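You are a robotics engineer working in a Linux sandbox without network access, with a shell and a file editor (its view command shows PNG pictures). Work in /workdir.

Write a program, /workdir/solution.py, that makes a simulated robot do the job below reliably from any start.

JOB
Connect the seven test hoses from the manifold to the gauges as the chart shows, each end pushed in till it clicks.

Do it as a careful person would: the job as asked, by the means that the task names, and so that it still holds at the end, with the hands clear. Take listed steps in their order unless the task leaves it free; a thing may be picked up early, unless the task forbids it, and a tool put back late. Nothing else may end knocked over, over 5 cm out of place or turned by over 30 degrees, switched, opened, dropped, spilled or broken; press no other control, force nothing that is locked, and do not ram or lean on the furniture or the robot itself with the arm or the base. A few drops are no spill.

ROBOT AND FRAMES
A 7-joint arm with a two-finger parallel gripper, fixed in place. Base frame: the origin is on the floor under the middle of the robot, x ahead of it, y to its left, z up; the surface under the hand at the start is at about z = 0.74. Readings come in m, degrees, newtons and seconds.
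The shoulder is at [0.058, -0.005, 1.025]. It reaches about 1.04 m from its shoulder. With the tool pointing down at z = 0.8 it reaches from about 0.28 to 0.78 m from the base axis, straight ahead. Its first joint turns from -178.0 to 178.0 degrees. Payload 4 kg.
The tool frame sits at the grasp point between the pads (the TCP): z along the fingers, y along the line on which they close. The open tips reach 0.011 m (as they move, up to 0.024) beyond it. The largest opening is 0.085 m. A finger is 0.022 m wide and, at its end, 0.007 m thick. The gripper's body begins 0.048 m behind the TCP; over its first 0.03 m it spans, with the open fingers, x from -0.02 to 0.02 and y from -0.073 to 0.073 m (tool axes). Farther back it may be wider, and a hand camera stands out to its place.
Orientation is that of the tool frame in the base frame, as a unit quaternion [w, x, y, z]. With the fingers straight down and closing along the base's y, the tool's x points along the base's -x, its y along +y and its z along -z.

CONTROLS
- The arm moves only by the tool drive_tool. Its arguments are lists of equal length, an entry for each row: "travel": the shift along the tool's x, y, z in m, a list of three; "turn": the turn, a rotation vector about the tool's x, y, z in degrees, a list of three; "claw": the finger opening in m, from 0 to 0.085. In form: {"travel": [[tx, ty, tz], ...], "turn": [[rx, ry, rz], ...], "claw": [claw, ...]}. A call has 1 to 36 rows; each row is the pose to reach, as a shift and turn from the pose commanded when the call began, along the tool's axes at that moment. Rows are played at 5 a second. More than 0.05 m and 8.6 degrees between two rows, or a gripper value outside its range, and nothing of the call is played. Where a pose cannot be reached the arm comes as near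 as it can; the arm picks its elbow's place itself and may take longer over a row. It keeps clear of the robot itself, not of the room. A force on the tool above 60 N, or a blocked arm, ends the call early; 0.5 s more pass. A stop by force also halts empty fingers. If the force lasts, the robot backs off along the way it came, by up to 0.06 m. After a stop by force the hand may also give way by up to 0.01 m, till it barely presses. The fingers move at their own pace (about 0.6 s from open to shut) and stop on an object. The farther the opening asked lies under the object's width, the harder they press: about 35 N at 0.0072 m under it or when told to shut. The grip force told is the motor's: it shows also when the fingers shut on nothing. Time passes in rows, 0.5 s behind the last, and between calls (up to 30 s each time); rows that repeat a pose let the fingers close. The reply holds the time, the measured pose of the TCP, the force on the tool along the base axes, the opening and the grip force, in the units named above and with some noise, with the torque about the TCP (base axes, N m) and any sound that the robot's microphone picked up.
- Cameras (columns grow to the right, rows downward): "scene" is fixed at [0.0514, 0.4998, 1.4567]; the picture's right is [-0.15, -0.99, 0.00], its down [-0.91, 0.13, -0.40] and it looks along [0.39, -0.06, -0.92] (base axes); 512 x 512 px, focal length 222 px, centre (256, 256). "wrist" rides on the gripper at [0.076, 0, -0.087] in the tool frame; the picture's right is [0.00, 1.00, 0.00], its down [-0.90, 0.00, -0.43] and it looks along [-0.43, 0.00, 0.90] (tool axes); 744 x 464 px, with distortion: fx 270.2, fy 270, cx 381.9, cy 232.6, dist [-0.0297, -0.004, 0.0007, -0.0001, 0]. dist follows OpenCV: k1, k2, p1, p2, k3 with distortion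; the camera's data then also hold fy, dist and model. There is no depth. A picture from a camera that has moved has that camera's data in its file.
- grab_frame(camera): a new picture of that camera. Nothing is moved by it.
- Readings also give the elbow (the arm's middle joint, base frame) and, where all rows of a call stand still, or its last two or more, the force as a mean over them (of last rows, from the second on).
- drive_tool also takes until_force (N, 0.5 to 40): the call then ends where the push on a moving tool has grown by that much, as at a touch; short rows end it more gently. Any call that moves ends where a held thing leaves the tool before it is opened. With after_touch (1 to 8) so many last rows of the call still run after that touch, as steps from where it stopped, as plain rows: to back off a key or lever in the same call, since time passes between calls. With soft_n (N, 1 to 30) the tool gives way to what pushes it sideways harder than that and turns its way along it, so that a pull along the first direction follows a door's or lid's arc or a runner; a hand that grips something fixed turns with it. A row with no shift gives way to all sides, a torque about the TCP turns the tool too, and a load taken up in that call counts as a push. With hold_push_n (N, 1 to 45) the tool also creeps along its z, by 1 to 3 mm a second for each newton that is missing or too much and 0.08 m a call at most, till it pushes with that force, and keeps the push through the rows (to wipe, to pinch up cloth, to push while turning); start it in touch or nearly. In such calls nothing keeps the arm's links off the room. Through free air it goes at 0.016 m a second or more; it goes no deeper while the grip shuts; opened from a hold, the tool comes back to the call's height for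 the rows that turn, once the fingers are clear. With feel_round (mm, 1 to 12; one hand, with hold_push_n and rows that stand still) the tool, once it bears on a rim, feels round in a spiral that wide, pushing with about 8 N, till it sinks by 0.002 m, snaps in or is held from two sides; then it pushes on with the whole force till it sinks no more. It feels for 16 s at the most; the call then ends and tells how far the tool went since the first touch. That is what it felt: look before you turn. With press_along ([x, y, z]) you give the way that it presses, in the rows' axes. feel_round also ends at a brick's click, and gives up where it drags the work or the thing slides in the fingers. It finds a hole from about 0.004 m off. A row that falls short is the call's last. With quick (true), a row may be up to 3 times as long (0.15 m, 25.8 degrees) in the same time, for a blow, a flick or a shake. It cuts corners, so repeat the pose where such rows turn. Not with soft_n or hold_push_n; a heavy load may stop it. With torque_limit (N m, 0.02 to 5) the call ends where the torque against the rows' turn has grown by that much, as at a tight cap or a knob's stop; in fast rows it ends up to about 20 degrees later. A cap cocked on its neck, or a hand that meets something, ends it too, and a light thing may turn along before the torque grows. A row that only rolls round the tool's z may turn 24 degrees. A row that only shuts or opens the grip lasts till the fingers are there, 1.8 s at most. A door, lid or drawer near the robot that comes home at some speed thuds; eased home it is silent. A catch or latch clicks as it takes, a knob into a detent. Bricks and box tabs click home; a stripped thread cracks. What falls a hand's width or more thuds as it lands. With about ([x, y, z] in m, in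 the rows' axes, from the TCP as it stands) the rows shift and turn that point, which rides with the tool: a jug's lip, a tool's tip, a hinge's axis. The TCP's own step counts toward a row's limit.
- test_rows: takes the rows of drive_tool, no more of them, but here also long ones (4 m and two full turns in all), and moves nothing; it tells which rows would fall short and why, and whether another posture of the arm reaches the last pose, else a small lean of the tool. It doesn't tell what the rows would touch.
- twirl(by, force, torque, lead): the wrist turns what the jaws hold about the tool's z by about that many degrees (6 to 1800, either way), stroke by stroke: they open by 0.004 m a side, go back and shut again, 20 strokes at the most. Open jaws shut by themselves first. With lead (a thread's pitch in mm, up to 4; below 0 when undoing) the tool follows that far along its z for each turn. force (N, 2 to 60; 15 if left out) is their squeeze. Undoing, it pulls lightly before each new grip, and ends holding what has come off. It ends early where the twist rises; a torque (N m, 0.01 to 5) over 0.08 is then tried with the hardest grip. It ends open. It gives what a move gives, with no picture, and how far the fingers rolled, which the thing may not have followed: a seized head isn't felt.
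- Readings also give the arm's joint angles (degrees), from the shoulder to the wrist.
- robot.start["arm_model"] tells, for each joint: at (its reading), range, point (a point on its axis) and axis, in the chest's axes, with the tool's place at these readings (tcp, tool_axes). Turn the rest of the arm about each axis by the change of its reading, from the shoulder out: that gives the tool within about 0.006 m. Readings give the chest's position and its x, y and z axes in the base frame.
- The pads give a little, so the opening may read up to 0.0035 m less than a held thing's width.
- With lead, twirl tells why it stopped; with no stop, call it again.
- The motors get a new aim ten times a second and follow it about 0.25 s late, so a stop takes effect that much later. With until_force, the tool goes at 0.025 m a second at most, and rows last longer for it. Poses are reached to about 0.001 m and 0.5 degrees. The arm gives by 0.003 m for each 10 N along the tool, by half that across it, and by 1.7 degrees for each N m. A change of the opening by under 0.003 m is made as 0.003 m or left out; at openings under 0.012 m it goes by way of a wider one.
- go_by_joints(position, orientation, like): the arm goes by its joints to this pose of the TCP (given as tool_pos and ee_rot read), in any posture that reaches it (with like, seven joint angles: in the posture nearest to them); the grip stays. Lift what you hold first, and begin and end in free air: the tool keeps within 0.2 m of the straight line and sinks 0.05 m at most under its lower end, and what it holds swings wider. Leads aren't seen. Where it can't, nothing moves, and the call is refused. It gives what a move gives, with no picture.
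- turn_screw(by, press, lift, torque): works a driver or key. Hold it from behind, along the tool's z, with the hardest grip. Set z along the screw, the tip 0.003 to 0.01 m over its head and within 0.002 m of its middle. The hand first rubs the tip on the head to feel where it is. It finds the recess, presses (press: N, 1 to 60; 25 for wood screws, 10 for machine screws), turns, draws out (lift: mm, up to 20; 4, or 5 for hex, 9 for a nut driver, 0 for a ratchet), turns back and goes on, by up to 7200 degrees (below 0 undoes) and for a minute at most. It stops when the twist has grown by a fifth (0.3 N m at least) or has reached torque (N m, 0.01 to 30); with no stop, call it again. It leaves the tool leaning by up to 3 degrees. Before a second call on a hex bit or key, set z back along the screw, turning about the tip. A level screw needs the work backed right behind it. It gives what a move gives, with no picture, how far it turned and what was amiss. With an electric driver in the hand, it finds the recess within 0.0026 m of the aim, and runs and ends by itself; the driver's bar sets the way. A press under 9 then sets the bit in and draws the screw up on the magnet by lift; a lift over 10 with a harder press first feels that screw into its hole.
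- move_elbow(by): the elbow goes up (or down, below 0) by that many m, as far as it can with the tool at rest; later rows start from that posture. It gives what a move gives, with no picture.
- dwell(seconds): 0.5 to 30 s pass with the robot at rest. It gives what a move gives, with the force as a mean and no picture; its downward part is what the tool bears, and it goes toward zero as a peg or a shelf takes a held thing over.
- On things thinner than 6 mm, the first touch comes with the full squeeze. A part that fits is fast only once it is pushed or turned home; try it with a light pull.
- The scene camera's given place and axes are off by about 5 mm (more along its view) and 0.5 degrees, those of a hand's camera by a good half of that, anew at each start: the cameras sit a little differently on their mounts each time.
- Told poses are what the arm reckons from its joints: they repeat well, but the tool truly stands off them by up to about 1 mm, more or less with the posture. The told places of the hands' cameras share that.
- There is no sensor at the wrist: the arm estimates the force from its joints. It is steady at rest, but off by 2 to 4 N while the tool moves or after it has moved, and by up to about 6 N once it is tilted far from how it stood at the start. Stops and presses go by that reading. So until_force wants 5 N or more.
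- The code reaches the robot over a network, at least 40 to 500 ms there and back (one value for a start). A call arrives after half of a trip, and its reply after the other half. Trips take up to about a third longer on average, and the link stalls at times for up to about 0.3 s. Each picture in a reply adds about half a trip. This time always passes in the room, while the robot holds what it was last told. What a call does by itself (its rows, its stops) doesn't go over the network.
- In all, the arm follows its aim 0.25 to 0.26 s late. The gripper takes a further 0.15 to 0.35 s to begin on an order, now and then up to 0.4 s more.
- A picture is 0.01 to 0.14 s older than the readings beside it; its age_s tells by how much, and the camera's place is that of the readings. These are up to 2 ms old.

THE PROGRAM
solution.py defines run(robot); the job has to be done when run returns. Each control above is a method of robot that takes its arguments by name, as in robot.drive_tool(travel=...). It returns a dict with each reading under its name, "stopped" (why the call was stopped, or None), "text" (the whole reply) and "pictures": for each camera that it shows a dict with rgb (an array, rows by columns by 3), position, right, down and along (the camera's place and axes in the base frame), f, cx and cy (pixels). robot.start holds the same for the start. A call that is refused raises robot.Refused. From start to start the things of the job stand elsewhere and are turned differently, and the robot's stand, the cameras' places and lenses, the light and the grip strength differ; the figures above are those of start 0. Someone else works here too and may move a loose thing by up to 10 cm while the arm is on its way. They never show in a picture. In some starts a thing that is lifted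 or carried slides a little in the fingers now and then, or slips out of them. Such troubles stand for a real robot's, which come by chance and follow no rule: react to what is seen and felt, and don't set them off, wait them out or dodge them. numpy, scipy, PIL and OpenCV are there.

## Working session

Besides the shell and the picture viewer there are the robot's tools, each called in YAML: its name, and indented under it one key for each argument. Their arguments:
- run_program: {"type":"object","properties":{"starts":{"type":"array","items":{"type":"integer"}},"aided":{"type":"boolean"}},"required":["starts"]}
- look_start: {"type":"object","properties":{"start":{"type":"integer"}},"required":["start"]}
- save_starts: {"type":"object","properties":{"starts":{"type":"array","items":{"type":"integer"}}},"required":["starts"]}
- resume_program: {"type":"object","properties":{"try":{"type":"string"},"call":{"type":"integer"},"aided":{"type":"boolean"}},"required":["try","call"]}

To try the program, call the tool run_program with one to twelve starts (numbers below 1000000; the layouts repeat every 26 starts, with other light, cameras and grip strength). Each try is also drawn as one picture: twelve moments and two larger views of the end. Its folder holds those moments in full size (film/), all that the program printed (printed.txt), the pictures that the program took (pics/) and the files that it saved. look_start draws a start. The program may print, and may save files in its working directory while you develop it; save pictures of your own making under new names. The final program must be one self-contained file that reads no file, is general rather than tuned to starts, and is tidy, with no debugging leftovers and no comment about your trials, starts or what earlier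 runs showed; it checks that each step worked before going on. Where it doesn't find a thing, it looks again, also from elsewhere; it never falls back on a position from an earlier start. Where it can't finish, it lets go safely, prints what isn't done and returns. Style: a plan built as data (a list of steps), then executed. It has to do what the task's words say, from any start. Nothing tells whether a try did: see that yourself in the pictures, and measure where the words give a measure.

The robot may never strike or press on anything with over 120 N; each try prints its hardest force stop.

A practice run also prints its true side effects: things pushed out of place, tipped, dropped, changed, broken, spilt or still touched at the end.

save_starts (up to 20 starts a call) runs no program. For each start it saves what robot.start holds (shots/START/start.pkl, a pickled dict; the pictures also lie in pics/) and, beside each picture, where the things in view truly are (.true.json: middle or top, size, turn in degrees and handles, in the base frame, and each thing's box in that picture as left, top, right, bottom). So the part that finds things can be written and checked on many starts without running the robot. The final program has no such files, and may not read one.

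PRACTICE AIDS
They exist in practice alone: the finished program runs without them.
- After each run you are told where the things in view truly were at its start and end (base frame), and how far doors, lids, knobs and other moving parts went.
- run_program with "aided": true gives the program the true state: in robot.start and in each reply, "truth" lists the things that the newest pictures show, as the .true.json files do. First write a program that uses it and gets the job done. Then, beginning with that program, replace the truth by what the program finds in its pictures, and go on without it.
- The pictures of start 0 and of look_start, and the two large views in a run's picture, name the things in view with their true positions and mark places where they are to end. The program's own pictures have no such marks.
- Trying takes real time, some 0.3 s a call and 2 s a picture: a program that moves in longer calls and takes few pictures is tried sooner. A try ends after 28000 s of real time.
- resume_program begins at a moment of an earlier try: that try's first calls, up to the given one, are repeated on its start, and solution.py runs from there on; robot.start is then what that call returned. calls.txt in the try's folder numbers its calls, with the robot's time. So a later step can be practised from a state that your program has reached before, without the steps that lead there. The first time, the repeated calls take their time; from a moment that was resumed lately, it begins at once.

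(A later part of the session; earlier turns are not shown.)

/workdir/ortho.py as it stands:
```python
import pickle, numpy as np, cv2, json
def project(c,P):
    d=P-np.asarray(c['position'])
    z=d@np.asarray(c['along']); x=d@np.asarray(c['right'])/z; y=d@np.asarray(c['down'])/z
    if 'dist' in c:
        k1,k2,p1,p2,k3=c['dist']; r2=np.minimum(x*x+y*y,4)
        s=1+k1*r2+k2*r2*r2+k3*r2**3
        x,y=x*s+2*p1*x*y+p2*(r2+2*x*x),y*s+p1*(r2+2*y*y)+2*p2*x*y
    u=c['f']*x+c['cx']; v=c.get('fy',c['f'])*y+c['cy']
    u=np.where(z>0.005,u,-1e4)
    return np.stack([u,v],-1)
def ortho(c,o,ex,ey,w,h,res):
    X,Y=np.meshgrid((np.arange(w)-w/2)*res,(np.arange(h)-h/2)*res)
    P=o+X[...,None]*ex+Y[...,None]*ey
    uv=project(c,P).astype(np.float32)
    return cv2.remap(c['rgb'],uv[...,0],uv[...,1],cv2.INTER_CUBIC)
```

View /workdir/v/o_a.png

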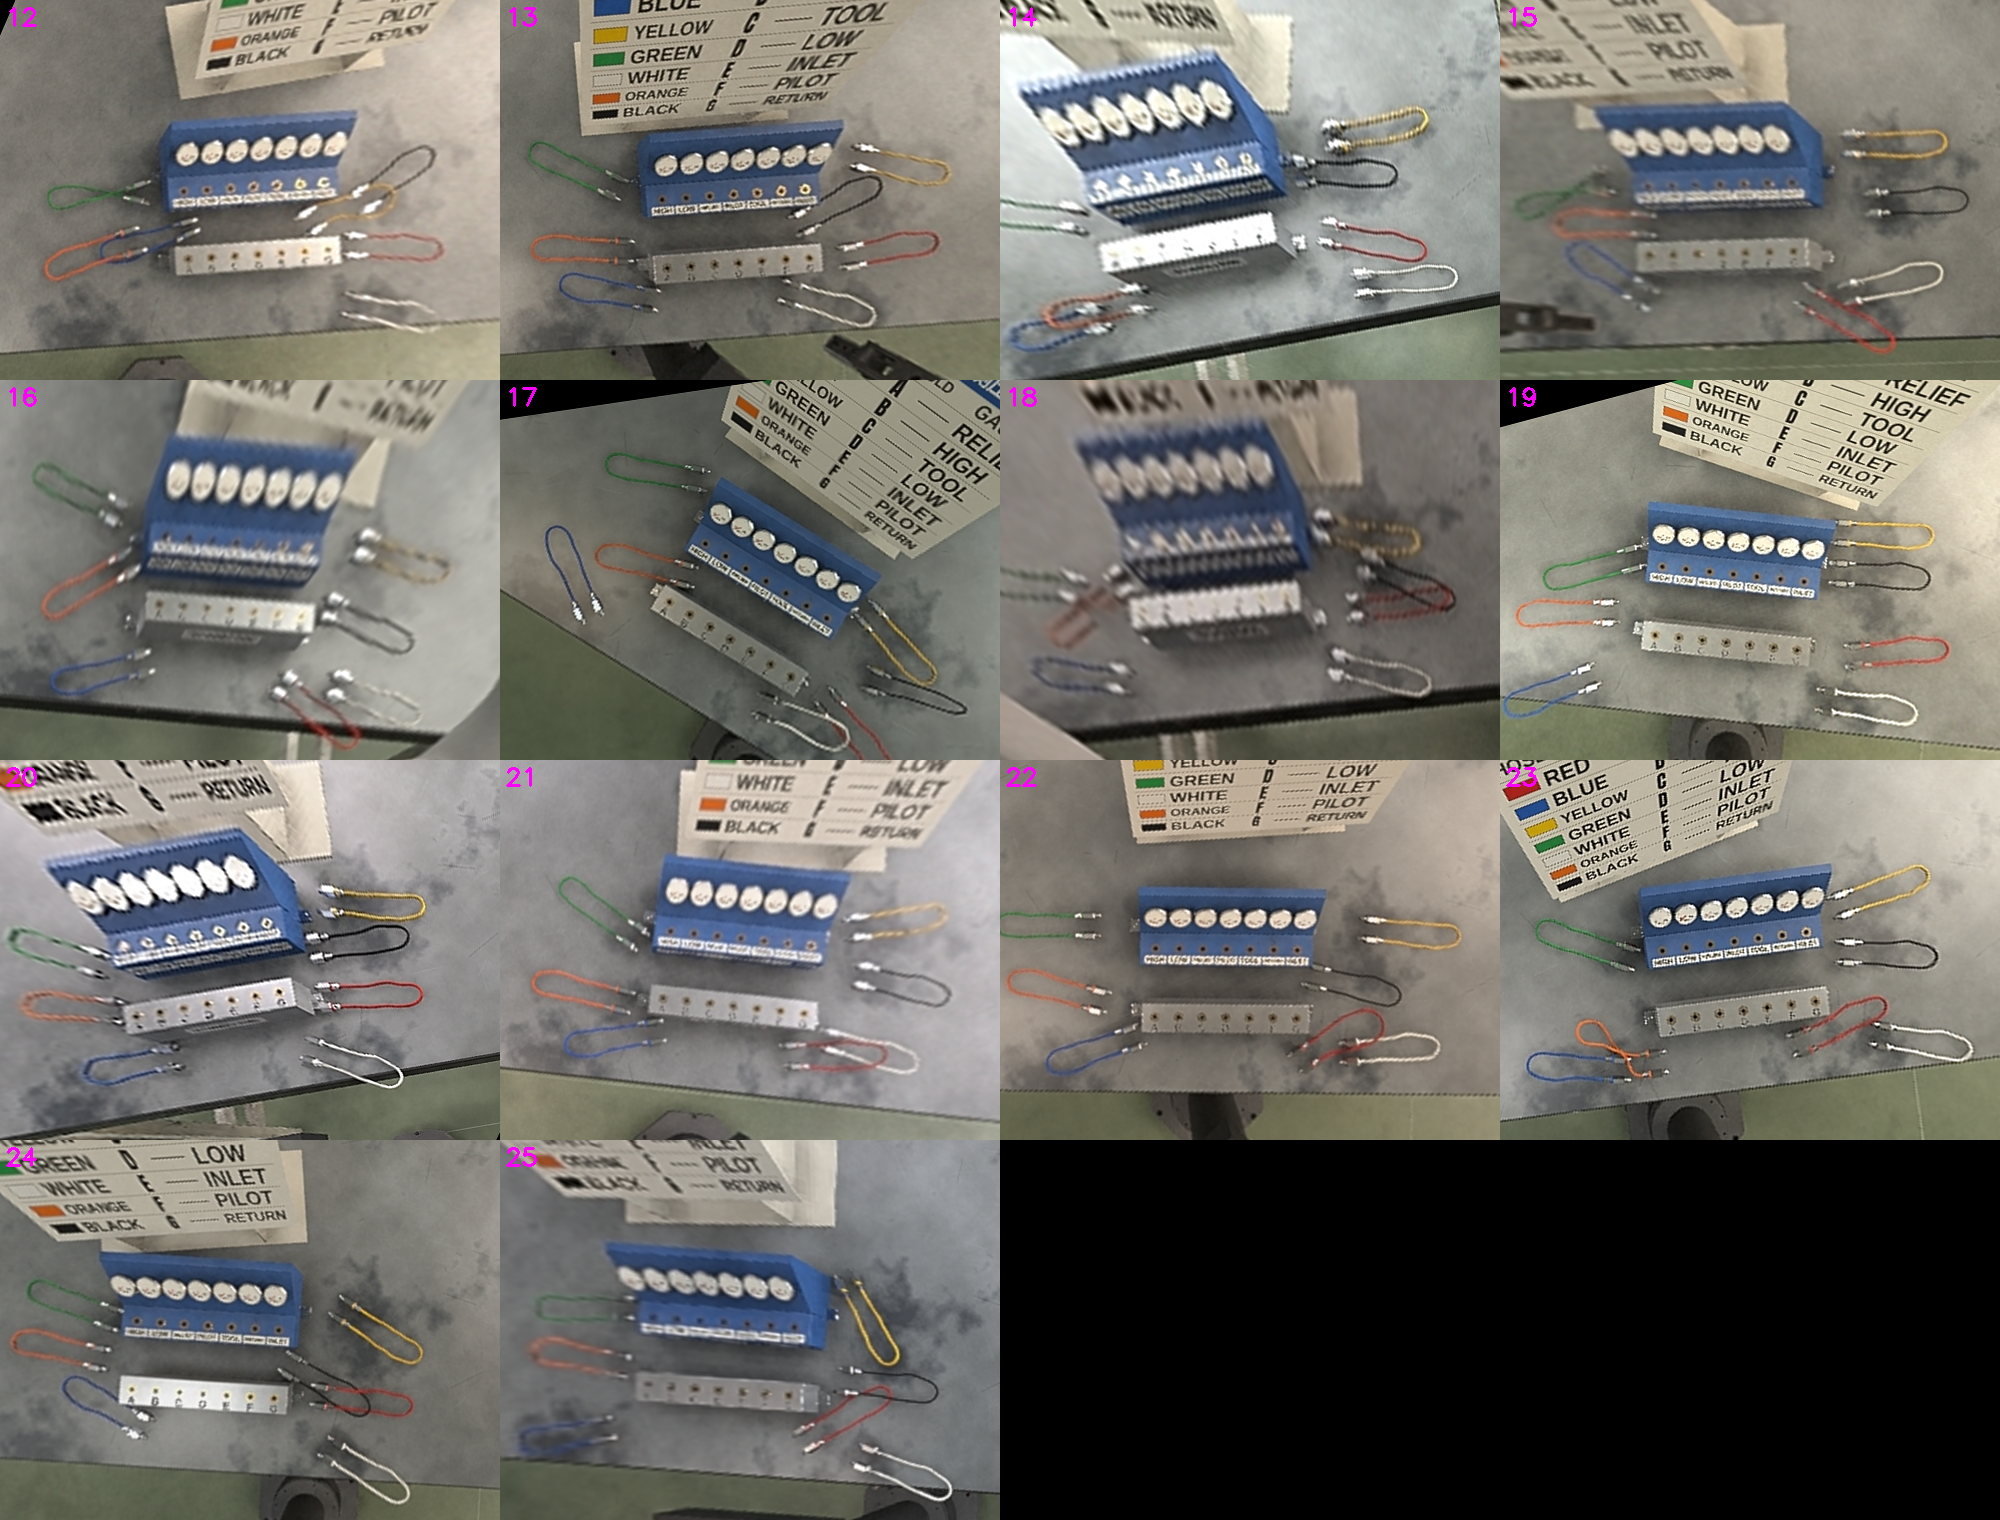

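```bash
cd /workdir; cat > lib0.py <<'EOF'
import numpy as np, cv2, pickle
from scipy.spatial.transform import Rotation as Rot
UP=np.array([0,0,1.])
def unit(v):
    v=np.asarray(v,float); return v/np.linalg.norm(v)
def pose_of(r):
    q=r['ee_rot']; return np.array(r['tool_pos'],float), Rot.from_quat([q[1],q[2],q[3],q[0]]).as_matrix()
def frame(z,x):
    z=unit(z); x=unit(np.asarray(x,float)-z*np.dot(x,z)); return np.stack([x,np.cross(z,x),z],1)
class Arm:
    def __init__(s,robot):
        s.robot=robot; s.last=robot.start; s.p,s.R=pose_of(robot.start); s.claw=min(0.085,robot.start['opening']); s.shots=[]
    def go(s,*poses,claw=None,step=0.04,deg=8,hold=0,**kw):
        if claw is not None: s.claw=claw
        rows=[]; p,R=s.p,s.R
        for q,Q in poses:
            q=np.asarray(q,float); w=Rot.from_matrix(R.T@Q).as_rotvec()
            n=max(1,int(np.ceil(max(np.linalg.norm(q-p)/step,np.degrees(np.linalg.norm(w))/deg))))
            rows+=[(p+(q-p)*k/n,R@Rot.from_rotvec(w*k/n).as_matrix()) for k in range(1,n+1)]
            p,R=q,Q
        rows+=[(p,R)]*hold
        while rows:
            part,rows=rows[:36],rows[36:]
            r=s.robot.drive_tool(travel=[(s.R.T@(q-s.p)).tolist() for q,Q in part],turn=[Rot.from_matrix(s.R.T@Q).as_rotvec(degrees=True).tolist() for q,Q in part],claw=[s.claw]*len(part),**kw)
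            s.last=r; s.p,s.R=part[-1]
            mp,mR=pose_of(r)
            print('t',r['time'],'err',np.round((mp-s.p)*1000,1),np.round(Rot.from_matrix(s.R.T@mR).as_rotvec(degrees=True),1),'F',r['wrist_force'],'open',r['opening'],r['grip_force'],'J',r['joint angles'],'stop',r['stopped'],list(r.get('pictures',{})))
            if r['stopped'] or kw:
                print(r['text']); s.p,s.R=mp,mR
                if r['stopped']: break
        return r
    def look(s,cam='wrist'):
        r=s.robot.grab_frame(camera=cam); c=dict(r['pictures'][cam]); c['p'],c['R']=pose_of(s.last); s.shots.append(c); return c
    def save(s): pickle.dump(s.shots,open('shots.pkl','wb'))
EOF
cat > e1.py <<'EOF'
def run(robot):
    a=Arm(robot)
    f=unit([0.62,0.78,0]); r=np.array([f[1],-f[0],0]); o=np.array([0.31,0.46,0.78])
    def view(target,dirn,dist,upv):
        al=unit(dirn); dn=-unit(upv-al*np.dot(upv,al)); rt=np.cross(dn,al)
        C=np.stack([rt,dn,al],1)
        Ct=np.array([[0,1,0],[-0.9025,0,-0.4306],[-0.4306,0,0.9025]]).T
        R=C@Ct.T; p=target-al*dist-R@np.array([0.077,0,-0.087]); return p,R
    R0=frame(-UP,-f)
    a.go((o+[0,0,0.25],R0)); a.look(); print(a.last['text'])
    for t,d,dist in [(o+0.05*f,-UP+0.45*f,0.25),(o+0.05*f-0.1*r,-UP+0.45*f,0.2),(o+0.05*f+0.1*r,-UP+0.45*f,0.2),(o+0.03*f,-UP+0.1*f,0.2),(o+0.05*f,-UP+1.0*f,0.22),(o+0.25*f+0.1*UP,-UP+2.0*f,0.33)]:
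        a.go(view(t,d,dist,-f)); a.look()
    a.go((o+[0,0,0.15],R0))
    t=np.array([0.39,0.315,0.747])
    a.go(view(t,-UP+0.3*f,0.17,-f)); a.look()
    a.go(view(t,-UP+0.3*f,0.17,-f),claw=0.03,hold=3); a.look()
    a.go(view(t,-UP+0.3*f,0.17,-f),claw=0.015,hold=3); a.look(); a.look('scene')
    a.save()
EOF
cat lib0.py e1.py > solution.py
```

```text
(no output)
```

run_program:
  starts: [0]

```text
start 0: the program ran to its end; ended at 29 s after 22 calls; force stops 0; side effects: none; picture: runs/004_start0/film.png
truly, at the start (base frame, m): red test hose middle [0.469, 0.242, 0.743]; red hose plug middle [0.378, 0.301, 0.747], turned 126.0 degrees; red hose plug middle [0.406, 0.33, 0.747], turned 141.0 degrees; blue test hose middle [0.013, 0.634, 0.743]; blue hose plug middle [0.079, 0.549, 0.747], turned 139.0 degrees; blue hose plug middle [0.106, 0.58, 0.747], turned 147.0 degrees; yellow test hose middle [0.691, 0.388, 0.743]; yellow hose plug middle [0.593, 0.433, 0.747], turned 148.0 degrees; yellow hose plug middle [0.616, 0.466, 0.747], turned 145.0 degrees; green test hose middle [0.14, 0.784, 0.744]; green hose plug middle [0.229, 0.724, 0.748], turned -22.0 degrees; green hose plug middle [0.248, 0.761, 0.747], turned 175.0 degrees; white test hose middle [0.533, 0.184, 0.745]; white hose plug middle [0.432, 0.217, 0.747], turned 90.0 degrees; white hose plug middle [0.448, 0.25, 0.748], turned -27.0 degrees; orange test hose middle [0.155, 0.73, 0.745]
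truly, at the end (base frame, m): red test hose middle [0.469, 0.242, 0.743]; red hose plug middle [0.378, 0.301, 0.747], turned 126.0 degrees; red hose plug middle [0.406, 0.33, 0.747], turned 141.0 degrees; blue test hose middle [0.013, 0.634, 0.743]; blue hose plug middle [0.079, 0.549, 0.747], turned 139.0 degrees; blue hose plug middle [0.106, 0.58, 0.747], turned 147.0 degrees; yellow test hose middle [0.691, 0.388, 0.743]; yellow hose plug middle [0.593, 0.433, 0.747], turned 148.0 degrees; yellow hose plug middle [0.616, 0.466, 0.747], turned 145.0 degrees; green test hose middle [0.14, 0.784, 0.744]; green hose plug middle [0.229, 0.724, 0.748], turned -22.0 degrees; green hose plug middle [0.248, 0.761, 0.747], turned 175.0 degrees; white test hose middle [0.533, 0.184, 0.745]; white hose plug middle [0.432, 0.217, 0.747], turned 90.0 degrees; white hose plug middle [0.448, 0.25, 0.748], turned -27.0 degrees; orange test hose middle [0.155, 0.73, 0.745]
t 3.4 err [ 0.7 -1.1  1. ] [-0.   0.1 -0.1] F [-0.5, 0.1, -0.2] open 0.0851 0.1 J [32.7, 42.9, -62.7, 66.9, 37.1, 90.0, 144.2] stop None []
time: 3.4
tool_pos: [0.3107, 0.4589, 1.031]
ee_rot: [-0.001, -0.435, 0.9, 0.0]
wrist_force: [-0.5, 0.1, -0.2]
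torque: [-0.02, -0.23, 0.08]
opening: 0.0851
grip_force: 0.1
joint angles: [32.7, 42.9, -62.7, 66.9, 37.1, 90.0, 144.2]
elbow: [0.3029, 0.1449, 1.337]
joints allow a turn about the tool's z of: [360.0, -40.0]
chest position: [-0.0001, -0.0001, 1.0248]
chest axes: [[1.0, 0.0, 0.0], [0.0, 1.0, 0.0], [0.0, 0.0, 1.0]]
t 6.1 err [0.  0.2 0.2] [ 0.2 -0.1 -0.1] F [0.4, 0.9, 1.5] open 0.0851 0.1 J [34.2, 51.3, -57.9, 73.0, 41.9, 78.8, 141.5] stop None []
t 7.9 err [-0.6 -0.5  0. ] [ 0.3  0.3 -0. ] F [0.0, 0.8, 0.3] open 0.0851 0.0 J [47.7, 58.6, -55.2, 65.0, 45.1, 78.4, 134.2] stop None []
t 10.2 err [ 0.1 -0.2  0.3] [-0.1  0.1 -0.1] F [-2.0, 0.3, -0.3] open 0.0851 0.0 J [24.5, 55.8, -56.8, 73.6, 45.3, 75.1, 150.7] stop None []
t 12.3 err [-0.1 -0.4  0.6] [-0.1 -0.2  0. ] F [-1.5, -1.1, 0.8] open 0.0851 0.2 J [46.3, 68.9, -52.3, 38.5, 39.5, 103.7, 155.0] stop None []
t 14.8 err [-0.1  0.1  0.1] [ 0.1 -0.2  0.1] F [-0.3, 1.2, -0.8] open 0.0851 0.0 J [28.4, 40.8, -55.3, 106.3, 62.7, 44.7, 115.0] stop None []
t 16.9 err [0.1 0.1 0.8] [ 0.1  0.1 -0. ] F [1.7, 0.8, -0.8] open 0.0851 0.0 J [25.8, 30.6, -57.0, 101.7, 67.2, 39.9, 114.1] stop None []
t 19.2 err [-0.1 -0.3  1.1] [-0.  -0.3 -0. ] F [-0.1, -0.8, 0.9] open 0.0851 0.1 J [31.1, 48.2, -60.8, 79.3, 42.2, 76.4, 138.5] stop None []
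t 21.7 err [-0.2  0.3  0.6] [ 0.   0.1 -0.1] F [-1.3, -0.8, 0.6] open 0.0851 0.1 J [14.6, 57.8, -57.1, 88.5, 47.5, 71.1, 149.3] stop None []
t 25.1 err [-0.3  0.2  0.4] [ 0.   0.1 -0.1] F [-1.1, -0.8, 0.4] open 0.0304 0.2 J [14.6, 57.8, -57.1, 88.5, 47.5, 71.1, 149.3] stop None []
t 27.6 err [-0.5 -0.8  0.1] [ 0.   0.1 -0.1] F [-0.4, -1.3, 0.7] open 0.0144 0.1 J [14.5, 57.7, -57.1, 88.7, 47.5, 71.0, 149.3] stop None []
```

```bash
cd /workdir; ls runs/004_start0 runs/004_start0/pics | head -50; cat runs/004_start0/calls.txt | head -5 | cut -c1-200; python3 -c "
import pickle, numpy as np, cv2
S=pickle.load(open('runs/004_start0/shots.pkl','rb'))
ims=[s['rgb'][...,::-1] for s in S[:10]]
cv2.imwrite('v/a.png',np.vstack([np.hstack([ims[1],ims[2]]),np.hstack([ims[4],ims[5]]),np.hstack([ims[6],ims[9]])]))
for s in S[:10]:
    R=s['R']; print(np.round(R.T@(s['position']-s['p']),4),np.round(R.T@s['right'],4),np.round(R.T@s['along'],4),s['age_s'])
"
```

```text
runs/004_start0:
calls.txt
film
film.png
pics
printed.txt
shots.pkl
solution.py

runs/004_start0/pics:
000_scene.json
000_scene.png
000_wrist.json
000_wrist.png
002_wrist.json
002_wrist.png
005_wrist.json
005_wrist.png
007_wrist.json
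007_wrist.png
009_wrist.json
009_wrist.png
012_wrist.json
012_wrist.png
014_wrist.json
014_wrist.png
016_wrist.json
016_wrist.png
020_wrist.json
020_wrist.png
023_wrist.json
023_wrist.png
025_wrist.json
025_wrist.png
026_scene.json
026_scene.png
1 3.4 s drive_tool
2 3.7 s grab_frame
3 6.1 s drive_tool
4 6.4 s grab_frame
5 7.9 s drive_tool
[ 0.0764  0.0005 -0.0868] [-2.e-03  1.e+00  5.e-04] [-0.4309 -0.0012  0.9024] 0.124
[ 0.0767  0.0004 -0.0868] [-1.9e-03  1.0e+00  6.0e-04] [-0.4296 -0.0013  0.903 ] 0.118
[ 0.0766  0.0003 -0.0868] [-6.e-04  1.e+00 -7.e-04] [-4.338e-01  3.000e-04  9.011e-01] 0.129
[ 0.0767  0.0004 -0.0864] [-0.002   0.9999  0.0046] [-0.431  -0.005   0.9024] 0.13
[ 0.0766  0.0004 -0.0865] [-0.0012  1.      0.001 ] [-0.4304 -0.0014  0.9027] 0.131
[ 0.0767  0.0007 -0.0873] [1.e-04 1.e+00 2.e-03] [-0.4301 -0.0018  0.9028] 0.101
[ 0.0771  0.0001 -0.0871] [-0.0027  1.     -0.0021] [-4.323e-01  7.000e-04  9.017e-01] 0.102
[ 0.0768  0.0002 -0.0864] [-1.3e-03  1.0e+00  6.0e-04] [-0.4314 -0.0011  0.9022] 0.117
[ 0.0768  0.0001 -0.0865] [-1.2e-03  1.0e+00  4.0e-04] [-0.4314 -0.001   0.9022] 0.133
[ 0.0763  0.0006 -0.0866] [-1.2e-03  1.0e+00  7.0e-04] [-0.4313 -0.0012  0.9022] 0.13
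```

View /workdir/v/a.png

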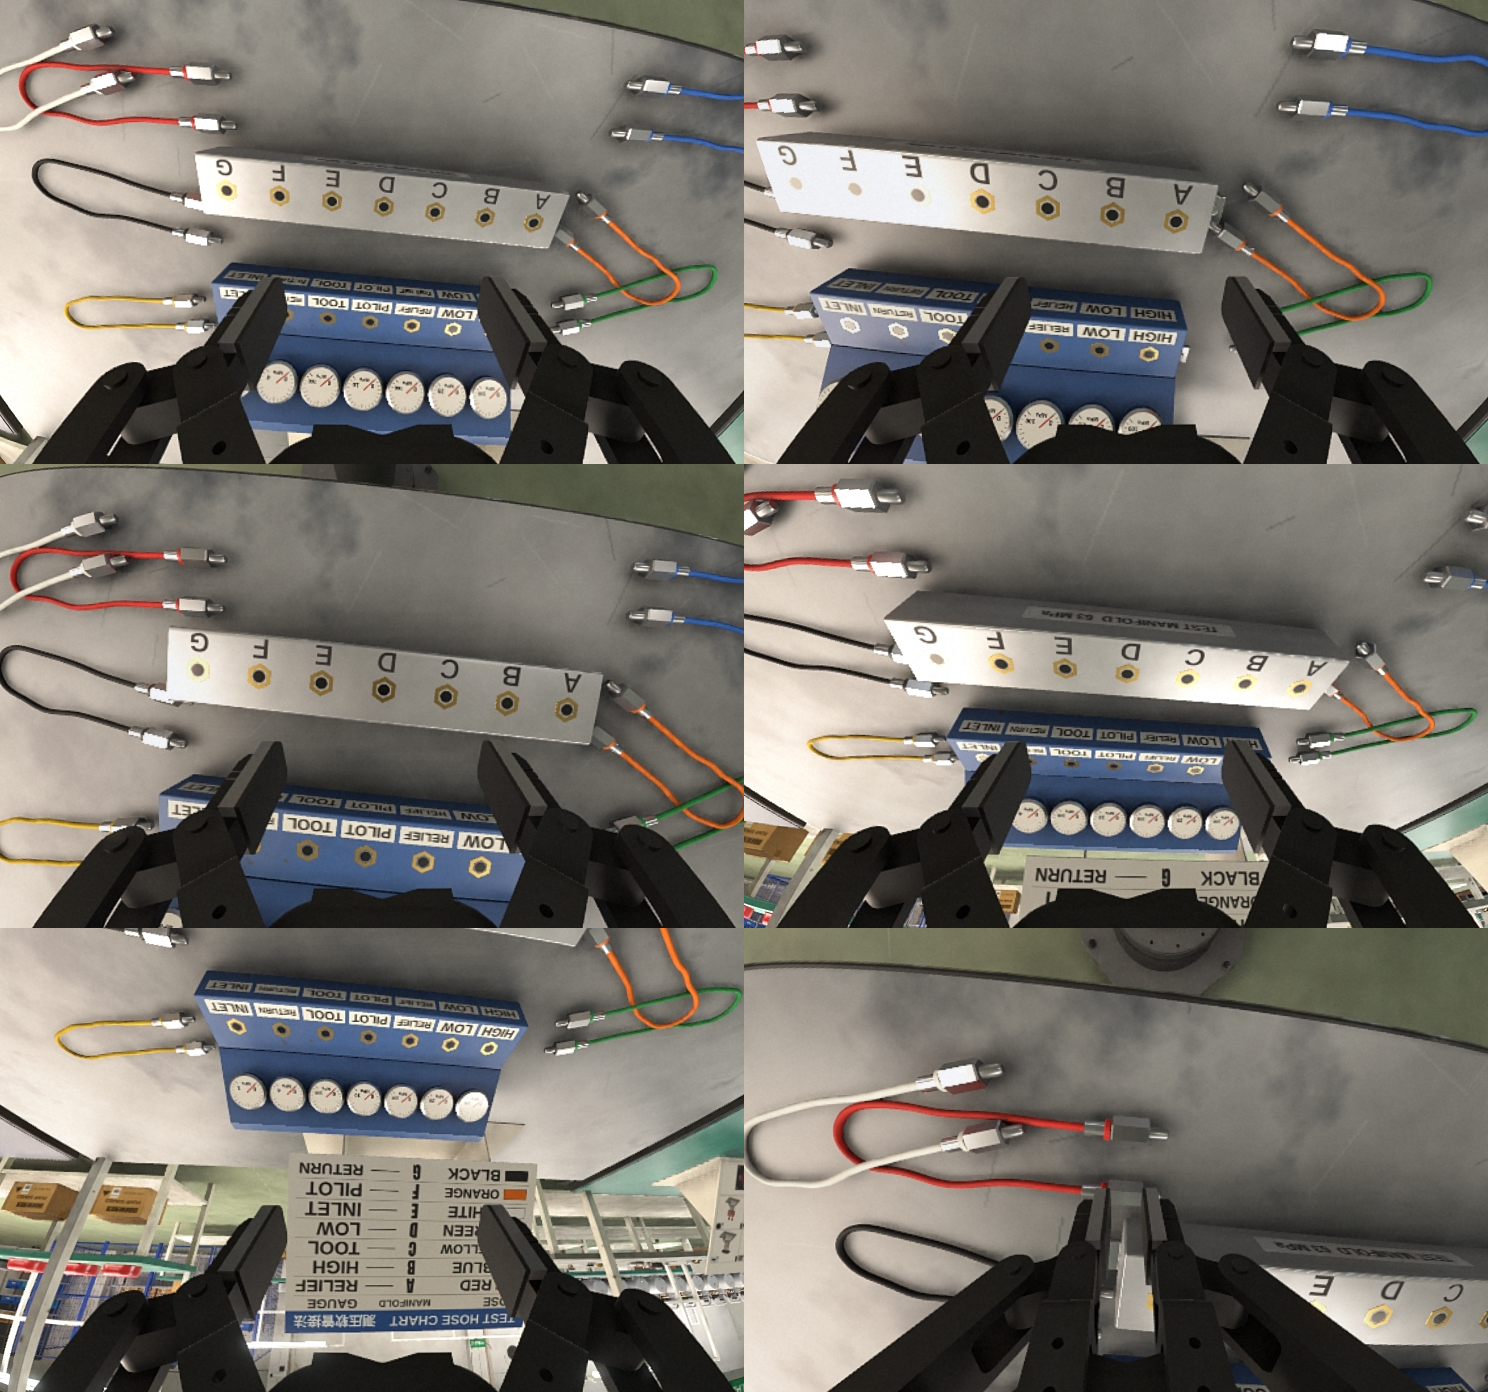

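```bash
cd /workdir; cat >> ortho.py <<'EOF'
def ray(c,uv):
    uv=np.asarray(uv,float).reshape(-1,1,2)
    K=np.array([[c['f'],0,c['cx']],[0,c.get('fy',c['f']),c['cy']],[0,0,1]])
    n=cv2.undistortPointsIter(uv,K,np.asarray(c.get('dist',np.zeros(5)),float),None,None,(3,30,1e-8)).reshape(-1,2)
    d=n[:,:1]*c['right']+n[:,1:]*c['down']+c['along']
    return d/np.linalg.norm(d,axis=1,keepdims=True)
def tri(obs):
    A=np.zeros((3,3));b=np.zeros(3)
    for c,uv in obs:
        d=ray(c,uv)[0]; M=np.eye(3)-np.outer(d,d); A+=M; b+=M@c['position']
    P=np.linalg.solve(A,b); return P,[round(float(np.linalg.norm(project(c,P)-uv)),1) for c,uv in obs]
EOF
python3 -c "
from ortho import *
S=pickle.load(open('runs/004_start0/shots.pkl','rb'))
m1=[(227,190), (279,196), (332,201), (384,206), (435,212), (485,217), (533,222)]
m4=[(197,206),(259,212),(321,219),(383,225),(445,232),(507,239),(567,245)]
m5=[(193,195),(257,199),(321,204),(383,209),(443,214),(500,219),(554,223)]
M=[]
for a,b,c in zip(m1,m4,m5):
    P,e=tri([(S[1],a),(S[4],b),(S[5],c)]); M.append(P); print(P.round(4),e)
M=np.array(M); o=M.mean(0); ex=M[0]-M[-1]; ex[2]=0; print(np.linalg.norm(ex)/6); ex/=np.linalg.norm(ex); ey=np.array([-ex[1],ex[0],0]); print(o,ex,ey)
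B=np.array([ex,ey,[0,0,1]]); o[2]=0.74
for q in zip([(327,318),(370,322),(412,325),(453,329)],[(307,386),(364,392),(423,397),(480,402)],[(327,299),(370,301),(412,304),(452,306)],[(325,106),(368,109),(410,113),(450,116)]):
    P,e=tri(list(zip([S[1],S[4],S[5],S[6]],q))); print((B@(P-o)).round(4),e)
ims=[]
for k,z in [(0,0.05),(4,0.05),(6,0.05)]:
    im=ortho(S[k],o+[0,0,z]+0.08*ey,ex,-ey,1000,600,0.0005)
    ims.append(im[...,::-1])
ims.append(ortho(S[7],np.array([0.39,0.29,0.747]),ex,-ey,1000,600,0.0002)[...,::-1])
cv2.imwrite('v/a.png',np.vstack([np.hstack(ims[:2]),np.hstack(ims[2:])]))
"
```

```text
[0.4213 0.3836 0.7828] [0.9, 1.0, 0.2]
[0.3894 0.4155 0.7817] [0.2, 0.1, 0.3]
[0.3568 0.4479 0.7812] [0.4, 0.3, 0.2]
[0.324  0.4797 0.7817] [0.5, 0.4, 0.2]
[0.2918 0.5123 0.7813] [0.3, 0.2, 0.2]
[0.2592 0.5448 0.7812] [0.4, 0.8, 0.9]
[0.2265 0.5768 0.7809] [0.4, 1.9, 1.4]
0.04571416760721289
[0.32412961 0.48008079 0.78152553] [ 0.70990131 -0.70430116  0.        ] [0.70430116 0.70990131 0.        ]
[0.0466 0.1314 0.0419] [0.2, 1.6, 0.2, 1.7]
[0.0007 0.1315 0.0414] [0.8, 1.9, 0.6, 2.1]
[-0.0451  0.1297  0.0431] [0.3, 1.9, 0.7, 1.8]
[-0.09    0.1292  0.0434] [1.0, 2.3, 0.6, 2.4]
```

View /workdir/v/a.png

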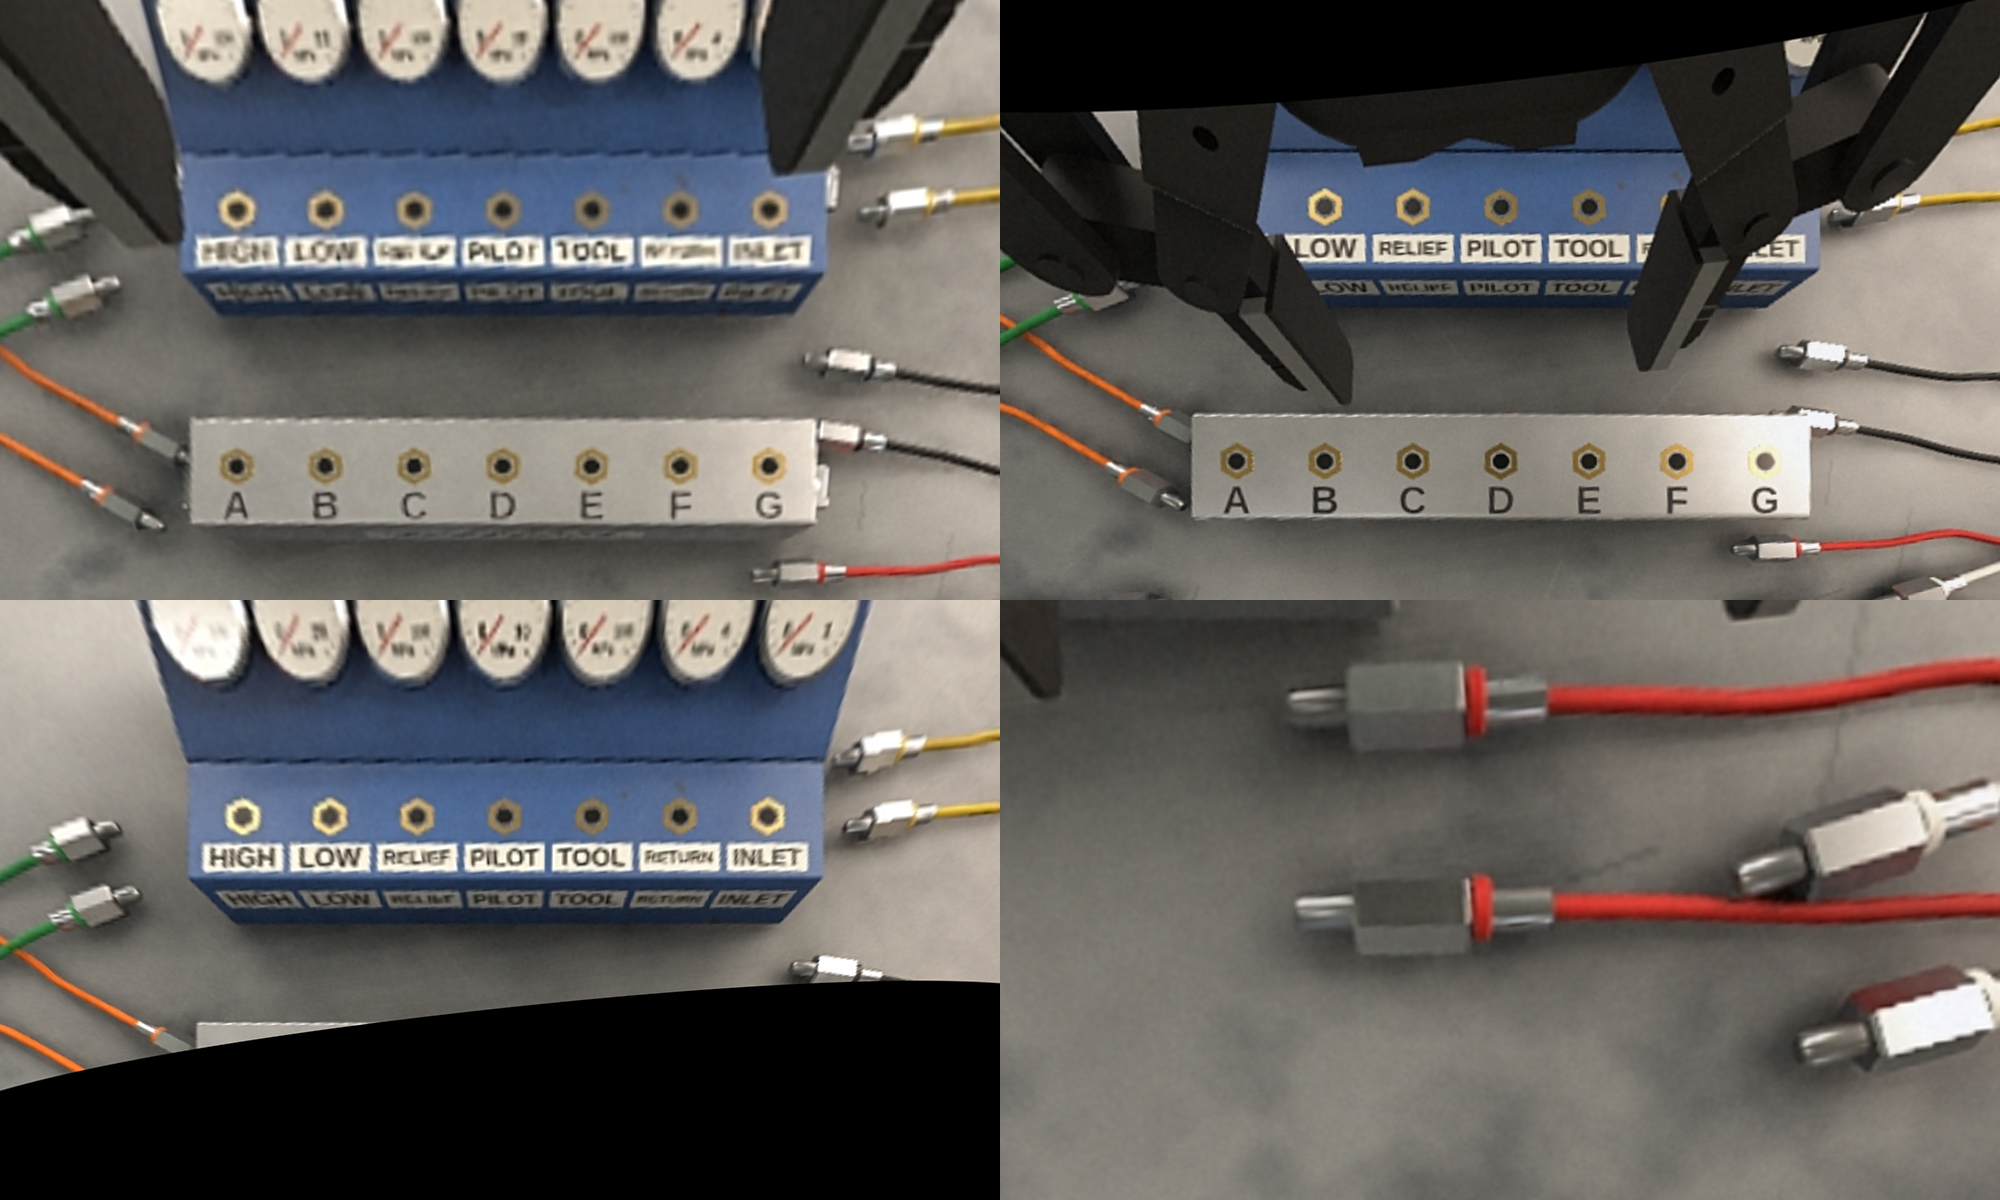

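```bash
cd /workdir; cat > e2.py <<'EOF'
O=np.array([0.3241,0.4801,0.74]); EX=np.array([0.7099,-0.7043,0]); EY=np.array([0.7043,0.7099,0])
def B(x,y,z): return O+x*EX+y*EY+z*UP
def run(robot):
    a=Arm(robot)
    R0=frame(-UP,EX)
    a.go((B(0,-0.09,0.2),R0),claw=0.017)
    a.go((B(0,-0.09,0.04),R0),hold=2)
    a.go((B(0,-0.09,0.0),R0),until_force=6,step=0.002)
    r=robot.dwell(seconds=0.5); print(r['tool_pos'],r['wrist_force'])
    a.go((B(0,-0.09,0.09),R0),(B(0.0225,0,0.09),R0),(B(0.0225,0,0.08),R0),hold=2)
    a.go((B(0.0225,0,0.05),R0),until_force=6,step=0.002)
    r=robot.dwell(seconds=0.5); print(r['tool_pos'],r['wrist_force'])
    a.go((B(0.0225,0,0.15),R0))
    c=np.array([0.106,0.58,0.7475]); p=unit([0.106-0.088,0.58-0.595,0]); p=np.array([np.cos(np.radians(-40)),np.sin(np.radians(-40)),0])
    t=np.radians(55); z=p*np.sin(t)-UP*np.cos(t); R=frame(z,p)
    C1=c+p*(0.013-0.016); C1[2]=0.7415
    tcp=C1+0.011*R[:,0]-0.023*z
    a.go((tcp+0.1*UP,R),claw=0.03); a.look()
    a.go((tcp+0.03*UP,R)); a.look()
    a.go((tcp,R),hold=1); a.look()
    a.go((tcp,R),claw=0.0,hold=1); a.look()
    a.go((tcp+0.05*UP,R)); a.look(); a.look('scene')
    a.go((tcp+0.12*UP,R)); a.look(); a.look('scene')
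    R2=Rot.from_rotvec(np.cross(p,-UP)*np.pi/2).as_matrix()@R
    a.go((tcp+0.12*UP,R2)); a.look(); a.look('scene')
    a.go((B(-0.09,0,0.12),R2)); a.look(); a.look('scene')
    a.go((B(-0.09,0,0.35),R2),hold=8); a.look(); a.look('scene')
    a.save()
EOF
cat lib0.py e2.py > solution.py
```

```text
(no output)
```

run_program:
  starts: [0]

```text
start 0: the program ran to its end; ended at 40 s after 31 calls; force stops 1, the hardest at 73 N; side effects: none; picture: runs/005_start0/film.png
truly, at the start (base frame, m): red test hose middle [0.469, 0.242, 0.743]; red hose plug middle [0.378, 0.301, 0.747], turned 126.0 degrees; red hose plug middle [0.406, 0.33, 0.747], turned 141.0 degrees; blue test hose middle [0.013, 0.634, 0.743]; blue hose plug middle [0.079, 0.549, 0.747], turned 139.0 degrees; blue hose plug middle [0.106, 0.58, 0.747], turned 147.0 degrees; yellow test hose middle [0.691, 0.388, 0.743]; yellow hose plug middle [0.593, 0.433, 0.747], turned 148.0 degrees; yellow hose plug middle [0.616, 0.466, 0.747], turned 145.0 degrees; green test hose middle [0.14, 0.784, 0.744]; green hose plug middle [0.229, 0.724, 0.748], turned -22.0 degrees; green hose plug middle [0.248, 0.761, 0.747], turned 175.0 degrees; white test hose middle [0.533, 0.184, 0.745]; white hose plug middle [0.432, 0.217, 0.747], turned 90.0 degrees; white hose plug middle [0.448, 0.25, 0.748], turned -27.0 degrees; orange test hose middle [0.155, 0.73, 0.745]
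truly, at the end (base frame, m): red hose plug middle [0.406, 0.33, 0.747], turned 141.0 degrees; blue test hose middle [0.013, 0.634, 0.743]; blue hose plug middle [0.079, 0.549, 0.747], turned 139.0 degrees; blue hose plug middle [0.106, 0.58, 0.747], turned 147.0 degrees; yellow test hose middle [0.691, 0.388, 0.743]; yellow hose plug middle [0.593, 0.433, 0.747], turned 148.0 degrees; yellow hose plug middle [0.616, 0.466, 0.747], turned 145.0 degrees; green test hose middle [0.14, 0.784, 0.744]; green hose plug middle [0.229, 0.724, 0.748], turned -22.0 degrees; green hose plug middle [0.248, 0.761, 0.747], turned 175.0 degrees; orange test hose middle [0.155, 0.73, 0.745]; orange hose plug middle [0.165, 0.623, 0.747], turned 22.0 degrees; orange hose plug middle [0.205, 0.633, 0.748], turned 104.0 degrees; black test hose middle [0.554, 0.295, 0.743]; black hose plug middle [0.508, 0.392, 0.747], turned 123.0 degrees
he commanded pose now lies on the row's line, as far along as the tool got
[0.2788, 0.3853, 0.7643] [-1.1, -0.2, 0.2]
t 16.9 err [ -61.   -79.9 -125.7] [ 0.1  0.2 14.2] F [-0.6, -1.7, 0.7] open 0.0166 0.1 J [20.8, 94.1, -101.5, 105.4, 90.9, 102.4, 175.3] stop None []
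t 18.8 err [  75.5 -106.7  -98.6] [-10.6 -21.3  13.8] F [11.2, -17.5, 31.2] open 0.0314 2.7 J [63.3, 89.2, -85.4, 63.7, 86.6, 119.6, 175.3] stop None []
t 20.6 err [  74.9 -102.   -28. ] [-10.7 -21.7  14. ] F [-0.5, -4.1, 5.9] open 0.0304 0.3 J [63.6, 88.6, -84.8, 62.9, 86.1, 118.9, 175.7] stop stopped in row 2: the force on the tool passed its limit at 73 N (the readings are from after the stop); the commanded pose is now the measured one []
time: 20.6
tool_pos: [0.169, 0.488, 0.7657]
ee_rot: [0.121, 0.839, -0.465, 0.256]
wrist_force: [-0.5, -4.1, 5.9]
torque: [0.3, -0.38, 0.32]
opening: 0.0304
grip_force: 0.3
joint angles: [63.6, 88.6, -84.8, 62.9, 86.1, 118.9, 175.7]
elbow: [0.2571, 0.3721, 1.041]
out of reach, approached as far as the arm can: row 1 (row 1: joint 6, 7 at its end (1 is at the shoulder); short by 0.012 m and 0.0 degrees)
joints allow a turn about the tool's z of: [360.0, 0.0]
chest position: [0.0, -0.0001, 1.0247]
chest axes: [[1.0, 0.0, 0.0], [0.0, 1.0, 0.0001], [0.0, -0.0001, 1.0]]
stops so far: 1, the hardest at 73 N
stopped in row 2: the force on the tool passed its limit at 73 N (the readings are from after the stop); the commanded pose is now the measured one
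t 22.3 err [  75. -102.    2.] [-10.6 -21.8  13.9] F [-0.3, -4.0, 6.3] open 0.0304 0.2 J [63.5, 88.6, -84.8, 63.0, 86.1, 118.8, 175.7] stop None []
t 24.6 err [  72.6 -101.8    2.3] [-10.7 -22.   13.8] F [-3.9, -2.2, 8.2] open 0.0 26.2 J [63.6, 88.6, -85.0, 62.9, 86.0, 118.8, 175.7] stop None []
t 26.2 err [  83.5 -119.1   -3.4] [-10.5 -21.9  14.1] F [-1.6, -1.0, 0.3] open 0.0 25.7 J [61.2, 79.8, -77.5, 67.6, 75.2, 115.3, 175.3] stop None []
t 28.5 err [  96.  -143.    -7.9] [-10.6 -21.8  14. ] F [-1.3, -2.1, 1.1] open 0.0 26.1 J [57.9, 72.2, -77.9, 71.5, 68.8, 117.4, 175.5] stop None []
t 32.7 err [  95.1 -143.2   -8. ] [12.9 -8.7 12. ] F [-0.6, 0.9, -0.2] open 0.0 26.1 J [9.2, 102.8, -117.1, 122.2, 93.2, 75.9, 175.2] stop None []
t 34.7 err [-68.7 -98.   14.6] [12.9 -8.5 12.2] F [0.5, -0.5, 3.0] open 0.0 26.0 J [8.9, 102.8, -117.0, 122.1, 93.0, 75.9, 175.6] stop None []
t 39.2 err [ -57.1 -132.2   11.5] [12.9 -8.5 12. ] F [1.1, 0.3, 0.6] open 0.0 26.1 J [8.7, 77.6, -137.2, 104.8, 66.4, 86.1, 175.5] stop None []
```

```bash
cd /workdir; head -42 runs/005_start0/printed.txt | cut -c1-330
```

```text
t 4.0 err [ 18.8 -32.3   9.1] [ 0.2 -0.2 14.3] F [-0.4, -1.2, 1.5] open 0.0166 0.1 J [24.7, 79.4, -119.0, 94.4, 75.8, 117.3, 175.5] stop None []
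t 6.0 err [ 18.8 -32.4   9.8] [ 0.3 -0.1 14.5] F [-0.5, 1.8, 0.5] open 0.0166 0.0 J [19.8, 87.6, -99.0, 105.2, 85.6, 98.0, 175.3] stop None []
t 10.0 err [ 18.5 -32.2  24.4] [ 0.2 -0.1 14.5] F [-1.0, -0.8, 1.7] open 0.0166 0.3 J [19.7, 90.0, -96.9, 105.8, 88.4, 96.6, 175.3] stop stopped in row 16: the force on the tool changed by as much as was asked; the commanded pose now lies on the row's line, as far along as the tool got []
time: 10.0
tool_pos: [0.2792, 0.384, 0.7644]
ee_rot: [-0.002, 0.869, -0.494, 0.0]
wrist_force: [-1.0, -0.8, 1.7]
torque: [0.14, -0.19, -0.03]
opening: 0.0166
grip_force: 0.3
joint angles: [19.7, 90.0, -96.9, 105.8, 88.4, 96.6, 175.3]
elbow: [0.46, 0.1301, 1.031]
joints allow a turn about the tool's z of: [350.0, 0.0]
chest position: [-0.0001, -0.0001, 1.0248]
chest axes: [[1.0, 0.0, 0.0], [0.0, 1.0, 0.0], [0.0, 0.0, 1.0]]
stopped in row 16: the force on the tool changed by as much as was asked; the commanded pose now lies on the row's line, as far along as the tool got
[0.2795, 0.384, 0.7644] [-0.9, -0.6, 1.3]
t 12.9 err [-61.5 -79.3 -53.4] [ 0.2 -0.1 13.9] F [-0.3, -1.5, 0.2] open 0.0166 0.1 J [21.8, 97.4, -105.9, 105.7, 93.3, 107.2, 175.4] stop None []
t 14.6 err [-61.2 -79.1 -25.7] [ 0.2 -0.1 13.9] F [-1.2, -0.3, 0.3] open 0.0166 0.0 J [21.1, 95.6, -103.3, 105.7, 92.1, 104.2, 175.5] stop stopped in row 4: the force on the tool changed by as much as was asked; the commanded pose now lies on the row's line, as far along as the tool got []
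time: 14.6
tool_pos: [0.2789, 0.3852, 0.7643]
ee_rot: [-0.002, 0.872, -0.49, 0.0]
wrist_force: [-1.2, -0.3, 0.3]
torque: [0.03, -0.13, -0.05]
opening: 0.0166
grip_force: 0.0
joint angles: [21.1, 95.6, -103.3, 105.7, 92.1, 104.2, 175.5]
elbow: [0.4559, 0.1391, 0.99]
joints allow a turn about the tool's z of: [350.0, 0.0]
chest position: [-0.0001, -0.0001, 1.0248]
chest axes: [[1.0, 0.0, 0.0], [0.0, 1.0, 0.0], [0.0, 0.0, 1.0]]
stopped in row 4: the force on the tool changed by as much as was asked; the commanded pose now lies on the row's line, as far along as the tool got
[0.2788, 0.3853, 0.7643] [-1.1, -0.2, 0.2]
t 16.9 err [ -61.   -79.9 -125.7] [ 0.1  0.2 14.2] F [-0.6, -1.7, 0.7] open 0.0166 0.1 J [20.8, 94.1, -101.5, 105.4, 90.9, 102.4, 175.3] stop None []
t 18.8 err [  75.5 -106.7  -98.6] [-10.6 -21.3  13.8] F [11.2, -17.5, 31.2] open 0.0314 2.7 J [63.3, 89.2, -85.4, 63.7, 86.6, 119.6, 175.3] stop None []
t 20.6 err [  74.9 -102.   -28. ] [-10.7 -21.7  14. ] F [-0.5, -4.1, 5.9] open 0.0304 0.3 J [63.6, 88.6, -84.8, 62.9, 86.1, 118.9, 175.7] stop stopped in row 2: the force on the tool passed its limit at 73 N (the readings are from after the stop); the commanded pose is now the measured one []
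time: 20.6
tool_pos: [0.169, 0.488, 0.7657]
ee_rot: [0.121, 0.839, -0.465, 0.256]
wrist_force: [-0.5, -4.1, 5.9]
torque: [0.3, -0.38, 0.32]
opening: 0.0304
```

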